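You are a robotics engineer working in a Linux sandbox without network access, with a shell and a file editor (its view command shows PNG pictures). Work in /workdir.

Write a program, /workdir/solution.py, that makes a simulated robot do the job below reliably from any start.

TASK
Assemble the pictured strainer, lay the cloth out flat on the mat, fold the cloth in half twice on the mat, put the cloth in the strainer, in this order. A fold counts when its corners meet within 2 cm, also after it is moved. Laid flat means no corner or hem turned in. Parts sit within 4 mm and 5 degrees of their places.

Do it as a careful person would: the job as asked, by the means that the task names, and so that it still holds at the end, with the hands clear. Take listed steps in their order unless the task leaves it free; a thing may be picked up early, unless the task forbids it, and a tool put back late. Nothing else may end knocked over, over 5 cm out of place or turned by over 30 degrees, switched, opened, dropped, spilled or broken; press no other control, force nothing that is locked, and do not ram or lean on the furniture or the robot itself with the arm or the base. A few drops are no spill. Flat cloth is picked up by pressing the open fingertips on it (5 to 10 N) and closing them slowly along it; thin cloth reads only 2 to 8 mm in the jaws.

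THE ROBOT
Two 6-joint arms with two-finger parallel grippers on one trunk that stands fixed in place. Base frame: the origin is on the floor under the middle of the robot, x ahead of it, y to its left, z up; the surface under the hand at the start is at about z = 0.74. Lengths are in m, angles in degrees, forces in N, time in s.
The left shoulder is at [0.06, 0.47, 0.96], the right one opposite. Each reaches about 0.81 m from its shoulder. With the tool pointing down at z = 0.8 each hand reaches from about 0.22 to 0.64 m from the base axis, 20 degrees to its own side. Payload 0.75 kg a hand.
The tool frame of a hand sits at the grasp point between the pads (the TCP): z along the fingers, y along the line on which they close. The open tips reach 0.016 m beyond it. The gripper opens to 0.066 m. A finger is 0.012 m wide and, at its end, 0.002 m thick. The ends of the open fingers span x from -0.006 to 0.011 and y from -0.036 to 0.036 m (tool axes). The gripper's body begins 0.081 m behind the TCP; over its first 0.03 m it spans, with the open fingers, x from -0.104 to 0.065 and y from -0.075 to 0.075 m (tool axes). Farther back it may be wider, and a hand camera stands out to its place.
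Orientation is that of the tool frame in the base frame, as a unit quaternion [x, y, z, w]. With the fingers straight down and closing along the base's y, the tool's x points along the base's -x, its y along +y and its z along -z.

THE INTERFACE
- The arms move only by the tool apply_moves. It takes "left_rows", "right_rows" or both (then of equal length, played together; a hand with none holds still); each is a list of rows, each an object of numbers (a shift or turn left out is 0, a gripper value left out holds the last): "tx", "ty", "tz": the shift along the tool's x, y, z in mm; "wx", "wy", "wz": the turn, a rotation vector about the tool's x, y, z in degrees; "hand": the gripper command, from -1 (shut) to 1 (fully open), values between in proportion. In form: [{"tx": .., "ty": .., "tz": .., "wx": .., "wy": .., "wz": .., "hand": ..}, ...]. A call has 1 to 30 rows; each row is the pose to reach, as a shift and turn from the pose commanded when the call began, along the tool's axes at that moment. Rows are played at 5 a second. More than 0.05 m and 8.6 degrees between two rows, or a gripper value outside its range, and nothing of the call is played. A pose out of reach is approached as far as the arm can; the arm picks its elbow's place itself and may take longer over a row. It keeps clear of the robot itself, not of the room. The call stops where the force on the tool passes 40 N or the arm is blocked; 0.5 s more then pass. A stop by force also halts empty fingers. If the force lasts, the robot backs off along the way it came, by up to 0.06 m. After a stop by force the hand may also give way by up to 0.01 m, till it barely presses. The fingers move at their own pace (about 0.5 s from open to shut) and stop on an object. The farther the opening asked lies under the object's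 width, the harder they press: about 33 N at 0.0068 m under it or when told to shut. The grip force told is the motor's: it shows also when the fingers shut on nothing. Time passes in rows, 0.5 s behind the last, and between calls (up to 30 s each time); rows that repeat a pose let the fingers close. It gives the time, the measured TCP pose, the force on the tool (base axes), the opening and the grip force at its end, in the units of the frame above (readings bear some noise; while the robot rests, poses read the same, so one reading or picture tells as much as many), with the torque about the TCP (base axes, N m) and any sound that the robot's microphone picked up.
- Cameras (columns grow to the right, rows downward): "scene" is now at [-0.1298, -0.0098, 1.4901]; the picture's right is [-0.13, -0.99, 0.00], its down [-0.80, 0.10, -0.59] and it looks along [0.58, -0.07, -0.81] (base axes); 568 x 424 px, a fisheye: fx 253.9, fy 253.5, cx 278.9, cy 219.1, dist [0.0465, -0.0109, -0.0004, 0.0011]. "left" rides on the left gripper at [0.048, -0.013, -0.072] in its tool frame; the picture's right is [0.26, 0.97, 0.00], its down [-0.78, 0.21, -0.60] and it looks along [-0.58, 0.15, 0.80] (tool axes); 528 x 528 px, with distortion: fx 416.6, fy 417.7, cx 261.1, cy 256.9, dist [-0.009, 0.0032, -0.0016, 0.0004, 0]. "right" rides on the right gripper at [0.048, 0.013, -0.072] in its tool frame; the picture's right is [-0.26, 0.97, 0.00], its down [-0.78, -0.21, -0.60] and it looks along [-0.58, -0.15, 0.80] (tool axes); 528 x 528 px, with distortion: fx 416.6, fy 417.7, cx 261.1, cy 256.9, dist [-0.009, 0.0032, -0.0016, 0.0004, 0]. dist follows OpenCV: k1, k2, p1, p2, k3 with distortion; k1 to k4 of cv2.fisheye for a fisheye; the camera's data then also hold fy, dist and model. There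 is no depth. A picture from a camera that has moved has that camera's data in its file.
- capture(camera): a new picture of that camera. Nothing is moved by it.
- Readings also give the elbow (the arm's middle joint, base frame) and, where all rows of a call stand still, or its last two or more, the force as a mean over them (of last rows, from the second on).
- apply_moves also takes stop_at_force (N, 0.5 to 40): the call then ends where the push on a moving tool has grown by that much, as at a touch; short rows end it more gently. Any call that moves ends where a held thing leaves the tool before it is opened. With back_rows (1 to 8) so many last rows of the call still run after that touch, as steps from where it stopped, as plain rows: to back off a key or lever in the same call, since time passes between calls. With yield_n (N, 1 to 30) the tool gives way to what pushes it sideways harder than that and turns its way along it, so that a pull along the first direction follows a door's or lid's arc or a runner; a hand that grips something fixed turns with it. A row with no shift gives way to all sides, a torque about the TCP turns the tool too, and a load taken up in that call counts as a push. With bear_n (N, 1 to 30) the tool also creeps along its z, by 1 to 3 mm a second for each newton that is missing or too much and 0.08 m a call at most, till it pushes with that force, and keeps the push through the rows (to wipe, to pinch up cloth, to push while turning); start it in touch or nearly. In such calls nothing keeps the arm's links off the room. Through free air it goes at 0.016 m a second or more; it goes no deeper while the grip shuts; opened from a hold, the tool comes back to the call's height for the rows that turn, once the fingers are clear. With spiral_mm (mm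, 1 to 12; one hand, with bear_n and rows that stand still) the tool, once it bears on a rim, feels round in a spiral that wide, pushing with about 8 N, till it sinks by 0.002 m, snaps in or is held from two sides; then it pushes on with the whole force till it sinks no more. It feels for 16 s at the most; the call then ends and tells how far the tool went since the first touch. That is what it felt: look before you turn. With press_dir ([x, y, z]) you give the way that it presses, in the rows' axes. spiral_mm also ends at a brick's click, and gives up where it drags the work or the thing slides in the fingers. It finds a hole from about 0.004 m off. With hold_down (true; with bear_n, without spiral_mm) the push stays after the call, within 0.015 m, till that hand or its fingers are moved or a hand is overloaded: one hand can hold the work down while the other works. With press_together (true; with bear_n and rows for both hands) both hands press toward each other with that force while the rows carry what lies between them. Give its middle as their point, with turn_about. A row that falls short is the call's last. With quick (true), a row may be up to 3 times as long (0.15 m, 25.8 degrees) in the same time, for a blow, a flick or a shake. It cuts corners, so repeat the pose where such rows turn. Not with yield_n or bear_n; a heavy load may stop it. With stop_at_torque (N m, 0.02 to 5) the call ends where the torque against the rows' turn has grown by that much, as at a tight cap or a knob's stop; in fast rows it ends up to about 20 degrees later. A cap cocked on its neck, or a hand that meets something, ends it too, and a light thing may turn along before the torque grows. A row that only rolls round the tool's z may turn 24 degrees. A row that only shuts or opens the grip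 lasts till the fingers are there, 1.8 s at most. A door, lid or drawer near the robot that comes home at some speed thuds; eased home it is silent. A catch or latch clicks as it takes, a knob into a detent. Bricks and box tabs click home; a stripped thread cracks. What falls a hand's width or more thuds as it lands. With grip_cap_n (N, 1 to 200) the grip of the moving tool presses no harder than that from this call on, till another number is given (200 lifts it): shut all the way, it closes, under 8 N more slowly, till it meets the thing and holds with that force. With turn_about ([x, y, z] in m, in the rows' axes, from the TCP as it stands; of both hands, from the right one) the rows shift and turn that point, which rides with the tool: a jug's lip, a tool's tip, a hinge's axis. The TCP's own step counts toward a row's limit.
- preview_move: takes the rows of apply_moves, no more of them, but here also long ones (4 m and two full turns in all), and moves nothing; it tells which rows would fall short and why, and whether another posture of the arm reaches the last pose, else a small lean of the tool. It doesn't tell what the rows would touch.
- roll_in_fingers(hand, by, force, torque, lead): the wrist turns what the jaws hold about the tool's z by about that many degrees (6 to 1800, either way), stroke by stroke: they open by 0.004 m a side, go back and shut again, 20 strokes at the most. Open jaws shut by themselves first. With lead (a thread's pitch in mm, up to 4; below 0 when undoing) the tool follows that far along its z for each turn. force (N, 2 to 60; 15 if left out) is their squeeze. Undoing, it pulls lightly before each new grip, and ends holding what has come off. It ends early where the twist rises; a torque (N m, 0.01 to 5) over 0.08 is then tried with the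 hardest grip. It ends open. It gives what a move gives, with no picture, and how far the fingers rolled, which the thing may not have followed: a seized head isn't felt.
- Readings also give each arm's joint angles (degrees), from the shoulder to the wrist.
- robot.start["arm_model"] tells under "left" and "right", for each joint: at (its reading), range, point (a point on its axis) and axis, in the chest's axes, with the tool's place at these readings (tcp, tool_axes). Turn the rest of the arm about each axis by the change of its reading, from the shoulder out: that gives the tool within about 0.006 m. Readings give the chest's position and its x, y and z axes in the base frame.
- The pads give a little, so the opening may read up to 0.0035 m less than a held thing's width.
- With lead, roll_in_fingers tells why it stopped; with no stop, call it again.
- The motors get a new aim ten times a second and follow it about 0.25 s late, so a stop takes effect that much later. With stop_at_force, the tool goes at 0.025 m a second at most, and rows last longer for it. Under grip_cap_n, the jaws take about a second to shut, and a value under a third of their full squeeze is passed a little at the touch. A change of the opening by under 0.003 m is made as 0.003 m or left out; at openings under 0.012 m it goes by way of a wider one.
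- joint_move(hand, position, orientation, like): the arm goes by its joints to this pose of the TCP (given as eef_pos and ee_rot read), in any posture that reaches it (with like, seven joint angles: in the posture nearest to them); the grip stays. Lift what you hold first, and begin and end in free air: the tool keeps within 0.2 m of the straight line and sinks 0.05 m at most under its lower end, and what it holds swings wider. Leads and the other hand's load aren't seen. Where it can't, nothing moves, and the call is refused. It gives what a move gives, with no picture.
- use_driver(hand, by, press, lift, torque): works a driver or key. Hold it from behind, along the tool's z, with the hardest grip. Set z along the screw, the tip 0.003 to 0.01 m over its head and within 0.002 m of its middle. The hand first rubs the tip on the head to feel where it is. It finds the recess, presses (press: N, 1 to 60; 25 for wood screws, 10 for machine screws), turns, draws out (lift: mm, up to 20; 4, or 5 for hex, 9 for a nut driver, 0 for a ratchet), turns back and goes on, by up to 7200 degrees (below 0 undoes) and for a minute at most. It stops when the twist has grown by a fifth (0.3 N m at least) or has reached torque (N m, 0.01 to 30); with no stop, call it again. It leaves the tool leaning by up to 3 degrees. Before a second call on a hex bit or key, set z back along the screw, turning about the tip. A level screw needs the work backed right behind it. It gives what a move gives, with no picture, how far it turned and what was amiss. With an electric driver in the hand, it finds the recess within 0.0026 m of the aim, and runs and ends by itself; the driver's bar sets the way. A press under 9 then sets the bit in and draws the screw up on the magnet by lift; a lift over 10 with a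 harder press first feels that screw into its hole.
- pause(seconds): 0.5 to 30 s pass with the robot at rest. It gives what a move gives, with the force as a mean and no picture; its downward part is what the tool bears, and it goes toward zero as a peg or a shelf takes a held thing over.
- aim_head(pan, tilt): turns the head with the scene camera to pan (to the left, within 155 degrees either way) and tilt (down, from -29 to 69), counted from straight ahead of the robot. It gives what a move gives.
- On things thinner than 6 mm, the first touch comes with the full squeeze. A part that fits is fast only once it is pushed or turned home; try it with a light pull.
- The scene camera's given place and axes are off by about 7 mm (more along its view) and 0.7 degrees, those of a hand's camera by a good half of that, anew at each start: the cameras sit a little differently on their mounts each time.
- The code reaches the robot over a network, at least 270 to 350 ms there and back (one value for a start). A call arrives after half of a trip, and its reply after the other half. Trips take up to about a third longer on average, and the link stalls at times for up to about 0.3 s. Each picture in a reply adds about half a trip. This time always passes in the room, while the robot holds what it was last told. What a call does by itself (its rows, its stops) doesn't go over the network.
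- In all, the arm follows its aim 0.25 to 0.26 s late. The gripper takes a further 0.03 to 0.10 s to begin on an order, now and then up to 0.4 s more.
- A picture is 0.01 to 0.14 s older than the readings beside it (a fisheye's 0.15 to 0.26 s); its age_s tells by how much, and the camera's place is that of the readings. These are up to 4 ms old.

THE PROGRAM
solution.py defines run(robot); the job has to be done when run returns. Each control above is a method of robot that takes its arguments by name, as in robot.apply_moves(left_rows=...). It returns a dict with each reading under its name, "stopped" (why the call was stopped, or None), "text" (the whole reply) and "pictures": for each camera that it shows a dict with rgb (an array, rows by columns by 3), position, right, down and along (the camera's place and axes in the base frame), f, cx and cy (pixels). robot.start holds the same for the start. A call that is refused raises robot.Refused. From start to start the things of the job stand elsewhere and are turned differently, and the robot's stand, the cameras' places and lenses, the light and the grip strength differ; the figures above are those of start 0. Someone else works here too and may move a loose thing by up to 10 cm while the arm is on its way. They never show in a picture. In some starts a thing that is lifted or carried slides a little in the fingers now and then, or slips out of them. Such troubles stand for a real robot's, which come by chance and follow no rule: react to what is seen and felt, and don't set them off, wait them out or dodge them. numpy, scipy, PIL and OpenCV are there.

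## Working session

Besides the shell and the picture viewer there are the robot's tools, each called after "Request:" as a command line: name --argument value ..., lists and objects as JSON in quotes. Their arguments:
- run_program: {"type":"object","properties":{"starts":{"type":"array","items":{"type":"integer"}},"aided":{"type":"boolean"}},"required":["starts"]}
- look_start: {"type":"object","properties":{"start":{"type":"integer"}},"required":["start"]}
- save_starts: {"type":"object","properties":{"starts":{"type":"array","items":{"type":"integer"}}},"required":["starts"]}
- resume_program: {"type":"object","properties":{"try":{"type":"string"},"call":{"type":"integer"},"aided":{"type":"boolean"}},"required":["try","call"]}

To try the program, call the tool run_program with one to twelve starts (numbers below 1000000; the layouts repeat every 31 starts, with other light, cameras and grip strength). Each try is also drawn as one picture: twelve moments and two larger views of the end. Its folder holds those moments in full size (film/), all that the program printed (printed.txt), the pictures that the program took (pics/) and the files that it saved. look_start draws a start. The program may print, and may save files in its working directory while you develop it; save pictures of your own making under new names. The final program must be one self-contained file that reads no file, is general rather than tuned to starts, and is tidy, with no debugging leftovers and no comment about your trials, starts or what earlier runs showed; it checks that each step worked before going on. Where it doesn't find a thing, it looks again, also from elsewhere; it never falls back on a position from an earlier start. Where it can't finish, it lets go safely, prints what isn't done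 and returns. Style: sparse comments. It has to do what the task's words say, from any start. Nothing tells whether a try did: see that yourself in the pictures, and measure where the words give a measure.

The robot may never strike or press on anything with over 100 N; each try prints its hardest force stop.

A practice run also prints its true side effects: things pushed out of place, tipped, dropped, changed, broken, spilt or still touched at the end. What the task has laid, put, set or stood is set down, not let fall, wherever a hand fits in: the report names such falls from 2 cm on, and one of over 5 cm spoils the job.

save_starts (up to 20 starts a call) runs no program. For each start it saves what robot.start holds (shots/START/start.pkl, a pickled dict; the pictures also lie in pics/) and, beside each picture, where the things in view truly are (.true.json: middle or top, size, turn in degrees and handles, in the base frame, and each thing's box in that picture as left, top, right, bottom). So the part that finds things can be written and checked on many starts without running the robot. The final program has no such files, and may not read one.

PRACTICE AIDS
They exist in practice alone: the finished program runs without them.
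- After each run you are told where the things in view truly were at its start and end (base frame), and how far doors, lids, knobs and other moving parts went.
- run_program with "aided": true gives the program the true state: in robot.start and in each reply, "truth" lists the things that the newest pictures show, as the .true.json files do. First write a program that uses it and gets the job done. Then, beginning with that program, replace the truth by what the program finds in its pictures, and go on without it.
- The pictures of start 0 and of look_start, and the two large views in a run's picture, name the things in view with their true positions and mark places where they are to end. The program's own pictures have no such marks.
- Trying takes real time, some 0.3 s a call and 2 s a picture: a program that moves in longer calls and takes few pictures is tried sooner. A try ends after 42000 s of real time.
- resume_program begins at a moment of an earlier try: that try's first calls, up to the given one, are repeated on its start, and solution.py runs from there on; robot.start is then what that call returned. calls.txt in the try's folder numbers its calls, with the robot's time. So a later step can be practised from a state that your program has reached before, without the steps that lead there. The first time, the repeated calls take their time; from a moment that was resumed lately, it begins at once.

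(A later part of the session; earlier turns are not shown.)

Request:
run_program --starts '[0,1,2,3,4,5,9,12,13,15]' --aided true

```text
start 0: the program ran to its end; ended at 411 s after 267 calls; force stops 0; side effects: none; picture: runs/034_start0/film.png
truly, at the start (base frame, m): bearer rail middle [0.568, -0.399, 0.757], turned -91.0 degrees; bearer rail middle [0.756, -0.447, 0.757], turned -93.0 degrees; bearer rail middle [0.659, -0.173, 0.757], turned -86.0 degrees; strainer middle [0.387, 0.274, 0.758], turned -86.0 degrees; cloth middle [0.605, 0.208, 0.757], its own corners [[0.647, 0.301, 0.741], [0.632, 0.202, 0.741], [0.604, 0.084, 0.748], [0.618, 0.283, 0.747]], 27% lying open; mat top [0.453, -0.05, 0.744], turned 90.0 degrees; strain sieve top [0.387, 0.274, 0.751], turned -86.0 degrees; stoneware dish middle [0.398, -0.375, 0.765], turned -90.0 degrees
truly, at the end (base frame, m): bearer rail middle [0.319, -0.373, 0.795], turned -91.0 degrees; bearer rail middle [0.756, -0.447, 0.757], turned -93.0 degrees; bearer rail middle [0.659, -0.173, 0.757], turned -86.0 degrees; strainer middle [0.387, 0.274, 0.758], turned -86.0 degrees; cloth middle [0.605, 0.208, 0.757], its own corners [[0.647, 0.301, 0.741], [0.632, 0.202, 0.741], [0.604, 0.084, 0.748], [0.618, 0.283, 0.747]], 27% lying open; mat top [0.453, -0.05, 0.744], turned 90.0 degrees; strain sieve top [0.387, 0.274, 0.751], turned -86.0 degrees; stoneware dish middle [0.396, -0.375, 0.765], turned -90.0 degrees
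Stopped because a rail could not be set into its notches. Not done: assemble the strainer, lay the cloth flat, fold the cloth twice, put the cloth in the strainer.

start 1: the program ran to its end; ended at 1525 s after 668 calls; force stops 0; side effects: none; picture: runs/034_start1/film.png
truly, at the start (base frame, m): bearer rail middle [0.558, -0.252, 0.757], turned -96.0 degrees; bearer rail middle [0.716, -0.315, 0.757], turned -87.0 degrees; bearer rail middle [0.633, -0.25, 0.757], turned -81.0 degrees; strainer middle [0.381, 0.395, 0.758], turned -84.0 degrees; cloth middle [0.584, 0.402, 0.755], its own corners [[0.677, 0.468, 0.742], [0.644, 0.372, 0.741], [0.53, 0.336, 0.741], [0.572, 0.469, 0.774]], 31% lying open; mat top [0.453, 0.1, 0.744], turned 90.0 degrees; strain sieve top [0.381, 0.395, 0.751], turned -84.0 degrees
truly, at the end (base frame, m): bearer rail middle [0.323, -0.227, 0.791], turned -90.0 degrees; bearer rail middle [0.472, -0.225, 0.791], turned -90.0 degrees; bearer rail middle [0.398, -0.225, 0.791], turned -90.0 degrees; strainer middle [0.398, -0.225, 0.809], turned -90.0 degrees; cloth middle [0.329, 0.033, 0.751], its own corners [[0.287, 0.219, 0.757], [0.394, 0.02, 0.754], [0.397, -0.095, 0.743], [0.384, 0.042, 0.754]], 39% lying open; mat top [0.453, 0.1, 0.744], turned 90.0 degrees; strain sieve top [0.398, -0.225, 0.802], turned -90.0 degrees; stoneware dish middle [0.398, -0.225, 0.765], turned -90.0 degrees

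start 2: the program ran to its end; ended at 1555 s after 698 calls; force stops 2, the hardest at 46 N; side effects: none; picture: runs/034_start2/film.png
truly, at the start (base frame, m): bearer rail middle [0.565, -0.299, 0.757], turned -91.0 degrees; bearer rail middle [0.603, -0.27, 0.757], turned -90.0 degrees; bearer rail middle [0.685, -0.237, 0.757], turned -92.0 degrees; strainer middle [0.386, 0.444, 0.758], turned -179.0 degrees; cloth middle [0.571, 0.336, 0.757], its own corners [[0.643, 0.421, 0.741], [0.642, 0.331, 0.744], [0.532, 0.228, 0.742], [0.58, 0.382, 0.762]], 27% lying open; mat top [0.453, 0.05, 0.744], turned 90.0 degrees; strain sieve top [0.386, 0.444, 0.751], turned -179.0 degrees; stoneware dish middle [0.398, -0.275, 0.765], turned -90.0 degrees; leaflet middle [0.794, 0.161, 0.873], turned -94.0 degrees
truly, at the end (base frame, m): bearer rail middle [0.324, -0.275, 0.791], turned -90.0 degrees; bearer rail middle [0.399, -0.275, 0.791], turned -90.0 degrees; bearer rail middle [0.474, -0.274, 0.791], turned -90.0 degrees; strainer middle [0.399, -0.274, 0.809], turned 90.0 degrees; cloth middle [0.437, 0.019, 0.747], its own corners [[0.304, 0.158, 0.754], [0.323, -0.097, 0.75], [0.564, -0.097, 0.768], [0.557, 0.147, 0.746]], 93% lying open; mat top [0.453, 0.05, 0.744], turned 90.0 degrees; strain sieve top [0.399, -0.274, 0.802], turned -90.0 degrees; stoneware dish middle [0.398, -0.275, 0.765], turned -90.0 degrees

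start 3: the program ran to its end; ended at 414 s after 272 calls; force stops 0; side effects: none; picture: runs/034_start3/film.png
truly, at the start (base frame, m): bearer rail middle [0.552, -0.363, 0.757], turned -89.0 degrees; bearer rail middle [0.601, -0.381, 0.757], turned -90.0 degrees; bearer rail middle [0.692, -0.368, 0.757], turned -91.0 degrees; strainer middle [0.378, 0.307, 0.758], turned 7.0 degrees; cloth middle [0.599, 0.244, 0.757], its own corners [[0.668, 0.329, 0.741], [0.64, 0.242, 0.741], [0.576, 0.154, 0.741], [0.602, 0.232, 0.781]], 29% lying open; mat top [0.453, -0.05, 0.744], turned 90.0 degrees; strain sieve top [0.378, 0.307, 0.751], turned 7.0 degrees
truly, at the end (base frame, m): bearer rail middle [0.323, -0.367, 0.795], turned -90.0 degrees; bearer rail middle [0.601, -0.381, 0.757], turned -90.0 degrees; bearer rail middle [0.692, -0.368, 0.757], turned -91.0 degrees; strainer middle [0.378, 0.307, 0.758], turned 7.0 degrees; cloth middle [0.599, 0.244, 0.757], its own corners [[0.668, 0.329, 0.741], [0.64, 0.242, 0.741], [0.576, 0.154, 0.741], [0.602, 0.232, 0.781]], 29% lying open; mat top [0.453, -0.05, 0.744], turned 90.0 degrees; strain sieve top [0.378, 0.307, 0.751], turned 7.0 degrees; stoneware dish middle [0.399, -0.375, 0.765], turned -90.0 degrees
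Stopped because a rail could not be set into its notches. Not done: assemble the strainer, lay the cloth flat, fold the cloth twice, put the cloth in the strainer.

start 4: the program ran to its end; ended at 1530 s after 701 calls; force stops 0; side effects: none; picture: runs/034_start4/film.png
truly, at the start (base frame, m): bearer rail middle [0.549, -0.298, 0.757], turned -89.0 degrees; bearer rail middle [0.6, -0.284, 0.757], turned -87.0 degrees; bearer rail middle [0.706, -0.346, 0.757], turned -76.0 degrees; strainer middle [0.381, 0.453, 0.758], turned 7.0 degrees; cloth middle [0.604, 0.359, 0.758], its own corners [[0.682, 0.435, 0.741], [0.678, 0.334, 0.741], [0.567, 0.3, 0.741], [0.618, 0.408, 0.765]], 28% lying open; mat top [0.453, 0.05, 0.744], turned 90.0 degrees; strain sieve top [0.381, 0.453, 0.751], turned 7.0 degrees; stoneware dish middle [0.398, -0.275, 0.765], turned -90.0 degrees; leaflet middle [0.728, 0.028, 0.873], turned -90.0 degrees
truly, at the end (base frame, m): bearer rail middle [0.323, -0.274, 0.791], turned -90.0 degrees; bearer rail middle [0.398, -0.276, 0.791], turned -90.0 degrees; bearer rail middle [0.473, -0.274, 0.791], turned -90.0 degrees; strainer middle [0.397, -0.275, 0.809], turned -90.0 degrees; cloth middle [0.437, 0.022, 0.747], its own corners [[0.572, -0.11, 0.747], [0.321, -0.118, 0.745], [0.288, 0.151, 0.749], [0.557, 0.162, 0.757]], 93% lying open; mat top [0.453, 0.05, 0.744], turned 90.0 degrees; strain sieve top [0.397, -0.275, 0.802], turned -90.0 degrees; stoneware dish middle [0.398, -0.275, 0.765], turned -90.0 degrees

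start 5: the program ran to its end; ended at 393 s after 254 calls; force stops 0; side effects: none; picture: runs/034_start5/film.png
truly, at the start (base frame, m): bearer rail middle [0.554, -0.361, 0.757], turned -89.0 degrees; bearer rail middle [0.635, -0.387, 0.757], turned -93.0 degrees; bearer rail middle [0.71, -0.41, 0.757], turned 96.0 degrees; strainer middle [0.372, 0.295, 0.758], turned -94.0 degrees; cloth middle [0.617, 0.239, 0.763], its own corners [[0.661, 0.328, 0.741], [0.643, 0.229, 0.741], [0.601, 0.123, 0.746], [0.646, 0.312, 0.765]], 22% lying open; mat top [0.453, -0.05, 0.744], turned 90.0 degrees; strain sieve top [0.372, 0.295, 0.751], turned -94.0 degrees; stoneware dish middle [0.398, -0.375, 0.765], turned -90.0 degrees
truly, at the end (base frame, m): bearer rail middle [0.323, -0.37, 0.795], turned -90.0 degrees; bearer rail middle [0.635, -0.387, 0.757], turned -93.0 degrees; bearer rail middle [0.71, -0.41, 0.757], turned 96.0 degrees; strainer middle [0.372, 0.295, 0.758], turned -94.0 degrees; cloth middle [0.617, 0.239, 0.763], its own corners [[0.661, 0.328, 0.741], [0.643, 0.229, 0.741], [0.601, 0.123, 0.746], [0.646, 0.312, 0.765]], 22% lying open; mat top [0.453, -0.05, 0.744], turned 90.0 degrees; strain sieve top [0.372, 0.295, 0.751], turned -94.0 degrees; stoneware dish middle [0.397, -0.375, 0.765], turned -90.0 degrees
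Stopped because a rail could not be set into its notches. Not done: assemble the strainer, lay the cloth flat, fold the cloth twice, put the cloth in the strainer.

start 9: the program ran to its end; ended at 413 s after 238 calls; force stops 0; side effects: none; picture: runs/034_start9/film.png
truly, at the start (base frame, m): bearer rail middle [0.545, -0.376, 0.757], turned -92.0 degrees; bearer rail middle [0.601, -0.354, 0.757], turned -83.0 degrees; bearer rail middle [0.679, -0.311, 0.757], turned 91.0 degrees; strainer middle [0.392, 0.32, 0.758], turned -93.0 degrees; cloth middle [0.601, 0.298, 0.757], its own corners [[0.647, 0.389, 0.741], [0.63, 0.29, 0.741], [0.591, 0.186, 0.766], [0.613, 0.357, 0.742]], 27% lying open; mat top [0.453, 0.0, 0.744], turned 90.0 degrees; strain sieve top [0.392, 0.32, 0.751], turned -93.0 degrees
truly, at the end (base frame, m): bearer rail middle [0.308, -0.316, 0.795], turned -92.0 degrees; bearer rail middle [0.601, -0.354, 0.757], turned -83.0 degrees; bearer rail middle [0.679, -0.311, 0.757], turned 91.0 degrees; strainer middle [0.392, 0.32, 0.758], turned -93.0 degrees; cloth middle [0.601, 0.298, 0.757], its own corners [[0.647, 0.389, 0.741], [0.63, 0.29, 0.741], [0.591, 0.186, 0.766], [0.613, 0.357, 0.742]], 27% lying open; mat top [0.453, 0.0, 0.744], turned 90.0 degrees; strain sieve top [0.392, 0.32, 0.751], turned -93.0 degrees; stoneware dish middle [0.383, -0.325, 0.765], turned -92.0 degrees
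Stopped because a rail could not be set into its notches. Not done: assemble the strainer, lay the cloth flat, fold the cloth twice, put the cloth in the strainer.

start 12: the program ran to its end; ended at 1508 s after 693 calls; force stops 0; side effects: none; picture: runs/034_start12/film.png
truly, at the start (base frame, m): bearer rail middle [0.56, -0.265, 0.757], turned -93.0 degrees; bearer rail middle [0.609, -0.264, 0.757], turned -89.0 degrees; bearer rail middle [0.651, -0.279, 0.757], turned -91.0 degrees; strainer middle [0.383, 0.339, 0.758], turned -87.0 degrees; cloth middle [0.575, 0.386, 0.759], its own corners [[0.629, 0.476, 0.741], [0.616, 0.379, 0.741], [0.563, 0.301, 0.741], [0.611, 0.422, 0.762]], 26% lying open; mat top [0.453, 0.05, 0.744], turned 90.0 degrees; strain sieve top [0.383, 0.339, 0.751], turned -87.0 degrees; stoneware dish middle [0.398, -0.275, 0.765], turned -90.0 degrees
truly, at the end (base frame, m): bearer rail middle [0.323, -0.276, 0.791], turned -90.0 degrees; bearer rail middle [0.398, -0.275, 0.791], turned -90.0 degrees; bearer rail middle [0.474, -0.274, 0.791], turned -90.0 degrees; strainer middle [0.398, -0.275, 0.809], turned -90.0 degrees; cloth middle [0.43, 0.012, 0.746], its own corners [[0.302, -0.129, 0.752], [0.291, 0.137, 0.759], [0.561, 0.157, 0.745], [0.567, -0.108, 0.758]], 97% lying open; mat top [0.453, 0.05, 0.744], turned 90.0 degrees; strain sieve top [0.398, -0.275, 0.802], turned -90.0 degrees; stoneware dish middle [0.398, -0.275, 0.765], turned -90.0 degrees

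start 13: the program ran to its end; ended at 532 s after 256 calls; force stops 0; side effects: none; picture: runs/034_start13/film.png
truly, at the start (base frame, m): bearer rail middle [0.658, -0.268, 0.757], turned -90.0 degrees; bearer rail middle [0.562, -0.332, 0.757], turned -94.0 degrees; bearer rail middle [0.731, -0.298, 0.757], turned -85.0 degrees; strainer middle [0.388, 0.343, 0.758], turned -87.0 degrees; cloth middle [0.601, 0.319, 0.76], its own corners [[0.666, 0.402, 0.741], [0.634, 0.314, 0.741], [0.578, 0.258, 0.741], [0.609, 0.376, 0.766]], 25% lying open; mat top [0.453, 0.05, 0.744], turned 90.0 degrees; strain sieve top [0.388, 0.343, 0.751], turned -87.0 degrees
truly, at the end (base frame, m): bearer rail middle [0.398, -0.274, 0.791], turned -90.0 degrees; bearer rail middle [0.323, -0.274, 0.791], turned -90.0 degrees; bearer rail middle [0.651, -0.3, 0.748], turned -86.0 degrees; strainer middle [0.388, 0.343, 0.758], turned -87.0 degrees; cloth middle [0.601, 0.319, 0.76], its own corners [[0.666, 0.402, 0.741], [0.634, 0.314, 0.741], [0.578, 0.258, 0.741], [0.609, 0.376, 0.766]], 25% lying open; mat top [0.453, 0.05, 0.744], turned 90.0 degrees; strain sieve top [0.388, 0.343, 0.751], turned -87.0 degrees; stoneware dish middle [0.398, -0.275, 0.765], turned -90.0 degrees
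Stopped because a rail could not be set into its notches. Not done: assemble the strainer, lay the cloth flat, fold the cloth twice, put the cloth in the strainer.

start 15: the program ran to its end; ended at 881 s after 459 calls; force stops 2, the hardest at 47 N; side effects: none; picture: runs/034_start15/film.png
truly, at the start (base frame, m): bearer rail middle [0.557, -0.347, 0.757], turned -93.0 degrees; bearer rail middle [0.614, -0.312, 0.757], turned -91.0 degrees; bearer rail middle [0.648, -0.32, 0.757], turned -90.0 degrees; strainer middle [0.375, 0.356, 0.758], turned -86.0 degrees; cloth middle [0.566, 0.329, 0.757], its own corners [[0.644, 0.415, 0.741], [0.633, 0.318, 0.746], [0.521, 0.264, 0.741], [0.547, 0.348, 0.784]], 30% lying open; mat top [0.453, 0.0, 0.744], turned 90.0 degrees; strain sieve top [0.375, 0.356, 0.751], turned -86.0 degrees; stoneware dish middle [0.398, -0.325, 0.765], turned -90.0 degrees
truly, at the end (base frame, m): bearer rail middle [0.322, -0.325, 0.791], turned -90.0 degrees; bearer rail middle [0.398, -0.325, 0.791], turned -90.0 degrees; bearer rail middle [0.472, -0.326, 0.791], turned -90.0 degrees; strainer middle [0.397, -0.327, 0.809], turned -90.0 degrees; cloth middle [0.394, -0.339, 0.811], its own corners [[0.321, -0.389, 0.808], [0.328, -0.391, 0.803], [0.316, -0.378, 0.809], [0.322, -0.385, 0.809]], 25% lying open; mat top [0.453, 0.0, 0.744], turned 90.0 degrees; strain sieve top [0.397, -0.327, 0.802], turned -90.0 degrees; stoneware dish middle [0.398, -0.325, 0.765], turned -90.0 degrees
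```

```bash
cd /workdir; for s in 0 9; do echo == $s; sed -n '/gripped/,$p' runs/034_start$s/dbg.txt | grep -E "eased|inspect|held|gripped|side dish" | head -34 | cut -c1-110; done
```

```text
== 0
[56 117s p22] gripped 0.0148 32.6 [-1.   0.6 -1.5  0.   0.3  0.5]
[60 124s p23] side dish 1 0.8235 [-0.9 -0.   0.  -0.  -0.   0.1]
[60 124s p23] held 0.6552 [ 1.8 -4.  -4.4  0.7 -0.2 -0.2]
[61 126s p23] eased 0.023 1 [-1.3 -1.3 21.6 -0.   0.2 -0.1]
[62 127s p23] eased 0.0195 1 [-0.2 -0.5 18.9 -0.   0.3 -0. ]
[63 128s p23] eased 0.016 1 [ 0.5  0.3 16.8 -0.  -0.3  0.2]
[64 129s p23] eased 0.013 1 [-0.4 -0.1 12.9 -0.2  0.1  0.2]
[65 130s p23] eased 0.0105 1 [-0.2  0.1 10.9 -0.2  0.1  0.2]
[66 131s p23] eased 0.0055 1 [ 1.3  0.5  7.4 -0.2 -0.3 -0.3]
[67 132s p23] eased 0.0024 1 [ 1.3  0.5  3.8 -0.2 -0.3 -0.3]
[68 133s p23] eased -0.001 1 [ 1.6  0.4  3.7 -0.1 -0.4 -0.3]
[69 136s p23] eased 0.0007 4 [ 1.2  0.6  2.  -0.  -0.6 -0. ]
[70 137s p23] eased -0.001 1 [ 1.2  0.3  0.6 -0.1 -0.4  0. ]
[75 142s p24] side dish 1 0.8831 [ 0.3  0.1  0.  -0.  -0.   0. ]
[75 142s p24] inspect 0.8611 [ 1.4 -0.2  1.4 -2.3 -1.8 -0.1] 0.0072
[82 152s p25] gripped 0.0151 32.5 [ 0.2 -0.1 -0.3 -0.   0.1 -0.2]
[86 157s p26] side dish 1 0.8 [-0.6 -0.1  0.  -0.  -0.  -0. ]
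[86 157s p26] held 0.6667 [ 1.4 -5.  -3.  -0.4 -0.3 -0.2]
[87 159s p26] eased 0.023 1 [ 0.1 -1.1 22.7 -0.2  0.1 -0.1]
[88 160s p26] eased 0.0195 1 [ 0.4  0.2 19.3 -0.2  0.1  0. ]
[89 161s p26] eased 0.016 1 [ 0.1  0.8 16.2  0.1 -0.1  0.1]
[90 162s p26] eased 0.013 1 [-0.1  1.  13.7  0.4 -0.1  0.1]
[91 163s p26] eased 0.0105 1 [ 0.2  0.6 10.9  0.4 -0.   0.1]
[92 164s p26] eased 0.0055 1 [ 0.2  0.5  8.1  0.5 -0.1  0.2]
[93 167s p26] eased 0.0051 4 [ 0.9 -0.6  5.6  0.4 -0.2 -0.1]
[94 168s p26] eased 0.0006 1 [ 1.1 -1.   1.4  0.4 -0.2 -0.2]
[95 169s p26] eased -0.001 1 [ 1.  -1.2  0.   0.4 -0.2 -0.2]
[100 174s p27] side dish 1 0.8608 [ 0.6 -0.   0.  -0.  -0.   0.1]
[100 174s p27] inspect 0.8485 [ 1.4  0.4  0.9 -2.2 -1.7 -0.1] 0.0066
[106 183s p28] gripped 0.0151 33.1 [-0.7 -0.  -0.4  0.  -0.1  0.1]
[110 188s p29] side dish 1 0.8214 [-0.8  0.3  0.  -0.  -0.  -0.1]
[110 188s p29] held 0.6667 [ 1.8 -5.1 -3.1 -0.8 -0.3 -0.3]
[111 190s p29] eased 0.023 1 [-0.  -0.8 22.6 -0.3  0.1 -0.1]
[112 191s p29] eased 0.0195 1 [-0.9  0.7 18.5  0.1  0.4  0.2]
== 9
[78 157s p27] gripped 0.015 29.6 [ 0.7  0.4 -0.4 -0.  -0.2 -0.1]
[79 159s p27] STOPPED stopped in row 3 (right hand): the held thing left the tool; the commanded pose is now t
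[142 282s p42] gripped 0.015 30.8 [-0.9  0.5 -0.5  0.2 -0.1 -0.2]
[146 288s p43] side dish 1 0.8727 [-1.   1.5  0.   0.  -0.   0.1]
[146 288s p43] held 0.9118 [ 1.3 -3.3 -2.4 -1.5 -0.3 -0.5]
[147 290s p43] eased 0.023 1 [-0.9  0.5 22.3 -0.1  0.2 -0.2]
[148 291s p43] eased 0.0195 1 [-0.5 -0.8 19.  -0.1  0.4 -0.3]
[149 292s p43] eased 0.016 1 [ 1.4  0.2 16.7 -0.1 -0.3  0.8]
[150 293s p43] eased 0.013 1 [ 1.3  0.5 13.7 -0.  -0.4  0.3]
[151 294s p43] eased 0.0105 1 [-0.5  0.9 10.6  0.2 -0.3 -0.1]
[152 296s p43] eased 0.0055 1 [ 0.1 -0.6  6.   0.3 -0.4 -0.3]
[153 296s p43] eased 0.001 1 [ 0.4 -1.1  4.9  0.3 -0.5 -0.3]
[154 299s p43] eased 0.0019 4 [ 0.6 -1.   3.2  0.1 -0.4 -0.6]
[155 300s p43] eased -0.001 1 [ 0.8 -1.   0.8  0.1 -0.4 -0.6]
[160 305s p44] side dish 1 0.931 [-0.2 -0.1  0.  -0.  -0.   0.1]
[160 305s p44] inspect 0.9796 [ 1.3 -0.   1.1 -2.3 -1.5 -0.1] 0.0068
[166 314s p45] gripped 0.015 30.4 [-0.1 -0.4 -0.6 -0.1  0.  -0.2]
[170 319s p46] side dish 1 0.9273 [-0.5  0.5  0.   0.  -0.  -0.1]
[170 319s p46] held 0.9167 [ 0.7 -4.3 -3.1 -0.9 -0.4 -0.6]
[171 321s p46] eased 0.023 1 [-0.8 -0.8 21.9 -0.4  0.3 -0.4]
[172 322s p46] eased 0.0195 1 [ 0.3  1.3 19.3  0.1  0.1  0.3]
[173 323s p46] eased 0.016 1 [ 0.3  0.1 15.8  0.2 -0.2  0.1]
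[174 324s p46] eased 0.013 1 [-0.3 -1.2 13.1  0.1 -0.1 -0.1]
[175 325s p46] eased 0.0105 1 [ 0.2 -0.8 11.   0.1 -0.2 -0.1]
[176 326s p46] eased 0.0055 1 [-0.2  0.5  5.7  0.1 -0.3  0.1]
[177 327s p46] eased 0.0007 1 [ 0.1  0.6  4.6  0.1 -0.4  0.3]
[178 330s p46] eased 0.0016 4 [ 0.7  1.5  1.6  0.5 -0.5 -0.1]
[179 331s p46] eased -0.001 1 [ 0.6  0.7  0.4  0.3 -0.4 -0.2]
[184 336s p47] side dish 1 0.973 [ 0.1 -0.4  0.  -0.  -0.   0.1]
[184 336s p47] inspect 0.9691 [ 1.4  1.6  0.2 -2.6 -1.3 -0.2] 0.0071
[190 344s p48] gripped 0.015 29.5 [-0.2 -0.3 -1.3 -0.   0.1 -0. ]
[194 350s p49] side dish 1 0.9091 [-0.1  0.1  0.   0.  -0.  -0.1]
[194 350s p49] held 0.9167 [ 1.2 -4.8 -3.  -1.  -0.4 -0.8]
[195 351s p49] eased 0.023 1 [-0.2 -0.5 22.2 -0.2  0.2 -0. ]
```

```bash
cd /workdir; for s in 1 2 4 12 15; do echo == $s; grep -E "ASSEMBLED|STEP |FLAT|AGAIN|\] area |TROUBLE|DONE .* False" runs/034_start$s/dbg.txt | sed -E 's/^\[[0-9]+ ([0-9]+)s p[0-9]+\] /\1 /' | awk '{ if($2=="area") printf "(%.2f) ",$3; else if($2=="STEP") printf "%s@%s ",substr($3,1,8),$1; else if($2=="DONE") printf "FALSE "; else if($2=="TROUBLE") printf "T[%s %s %s %s %s %s] ",$3,$4,$5,$6,$7,$8; else printf "%s@%s ",$2,$1 }'; echo; done
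```

```text
== 1
ASSEMBLED@370 (0.33) open_out@376 (0.61) lay_by_c@478 T[Failed('no two corners of the cloth] FALSE (0.61) open_out@485 (0.72) lay_by_c@575 (1.01) lay_by_c@623 (0.91) lay_by_c@675 (0.94) lay_by_c@722 (0.93) lay_by_c@786 (0.93) lay_by_c@840 (1.01) open_out@913 (0.48) open_out@1043 (0.41) open_out@1176 (0.42) open_out@1308 (0.46) open_out@1414 (0.39) 
== 2
ASSEMBLED@350 (0.27) open_out@356 (0.53) open_out@458 (0.81) lay_by_c@583 (0.83) lay_by_c@653 (1.02) lay_by_c@724 (1.04) lay_by_c@792 (1.03) square_u@839 square_u@858 FLAT@884 find_str@884 fold_onc@889 turn_str@928 fold_aga@980 pat@1055 AGAIN@1080 (0.28) open_out@1080 (0.39) open_out@1223 (0.36) open_out@1347 (0.54) lay_by_c@1447 (0.97) lay_by_c@1497 (0.99) 
== 4
ASSEMBLED@318 (0.28) open_out@323 (0.44) open_out@447 (0.55) lay_by_c@569 (1.03) square_u@613 square_u@635 FLAT@660 find_str@660 fold_onc@664 AGAIN@704 (0.55) open_out@704 (0.60) open_out@788 (0.39) open_out@868 (0.30) open_out@990 (0.56) lay_by_c@1110 (0.82) lay_by_c@1161 (1.03) square_u@1215 square_u@1237 FLAT@1262 find_str@1262 fold_onc@1266 AGAIN@1305 (0.57) open_out@1305 (0.50) open_out@1377 (0.49) lay_by_c@1478 (1.00) 
== 12
ASSEMBLED@296 (0.26) open_out@302 (0.46) open_out@411 (0.51) lay_by_c@543 FALSE (0.55) open_out@571 (0.42) open_out@690 (0.45) lay_by_c@817 (0.92) lay_by_c@864 (0.86) lay_by_c@917 (0.85) lay_by_c@968 (0.98) lay_by_c@1020 (0.97) lay_by_c@1068 (0.98) open_out@1115 (0.57) open_out@1196 (0.55) open_out@1317 (0.61) lay_by_c@1410 (1.02) square_u@1463 square_u@1483 FLAT@1506 
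== 15
ASSEMBLED@329 (0.35) open_out@336 (0.55) lay_by_c@431 (1.02) square_u@486 square_u@509 square_u@535 FLAT@560 find_str@560 fold_onc@566 turn_str@613 fold_aga@667 pat@735 find_str@760 slide@764 lift_int@800 
```

```bash
cd /workdir && ls && ls src && wc -l src/* && ls runs 2>/dev/null | tail -5; ls -d */ | head -50
```

```text
an1.py
an10.py
an11.py
an12.py
an13.py
an14.py
an15.py
an16.py
an17.py
an18.py
an19.py
an2.py
an20.py
an21.py
an22.py
an23.py
an24.py
an25.py
an26.py
an27.py
an28.py
an29.py
an3.py
an30.py
an31.py
an32.py
an4.py
an40.py
an41.py
an42.py
an43.py
an44.py
an45.py
an46.py
an47.py
an48.py
an49.py
an5.py
an6.py
an7.py
an8.py
an9.py
ba.py
build.py
calls.py
cv1.py
draw
dry.py
dry2.py
dry3.py
dry4.py
dry5.py
dry6.py
dry7.py
dry8.py
ds.py
ds2.py
exp
fit1.py
fit2.py
geo.py
kin.py
lint.py
mkset.py
mont.py
pics
pp.py
pv.py
replay.py
rr.sh
runs
set
shots
show_truth.py
snap.py
solution.py
sp.py
src
src_v008
src_v009
src_v018
src_v019
src_v020
src_v022
src_v023
src_v024
src_v025
src_v026
src_v033
start0
state
sumr.py
sv.py
t1.py
t10.py
t2.py
t3.py
t4.py
t5.py
t6.py
t7.py
t8.py
t9.py
t_rails.py
v
x_base.py
zc.py
10_core.py
15_shapes.py
20_arm.py
30_calibration.py
40_parts.py
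50_assembly.py
60_cloth_vision.py
70_cloth.py
75_spread.py
78_fold.py
85_dbg.py
90_main.py
   219 src/10_core.py
   143 src/15_shapes.py
   373 src/20_arm.py
   138 src/30_calibration.py
   132 src/40_parts.py
   357 src/50_assembly.py
   173 src/60_cloth_vision.py
   338 src/70_cloth.py
   268 src/75_spread.py
   321 src/78_fold.py
   253 src/85_dbg.py
    39 src/90_main.py
  2754 total
034_start2
034_start3
034_start4
034_start5
034_start9
draw/
exp/
pics/
runs/
set/
shots/
src/
src_v008/
src_v009/
src_v018/
src_v019/
src_v020/
src_v022/
src_v023/
src_v024/
src_v025/
src_v026/
src_v033/
start0/
state/
v/
```

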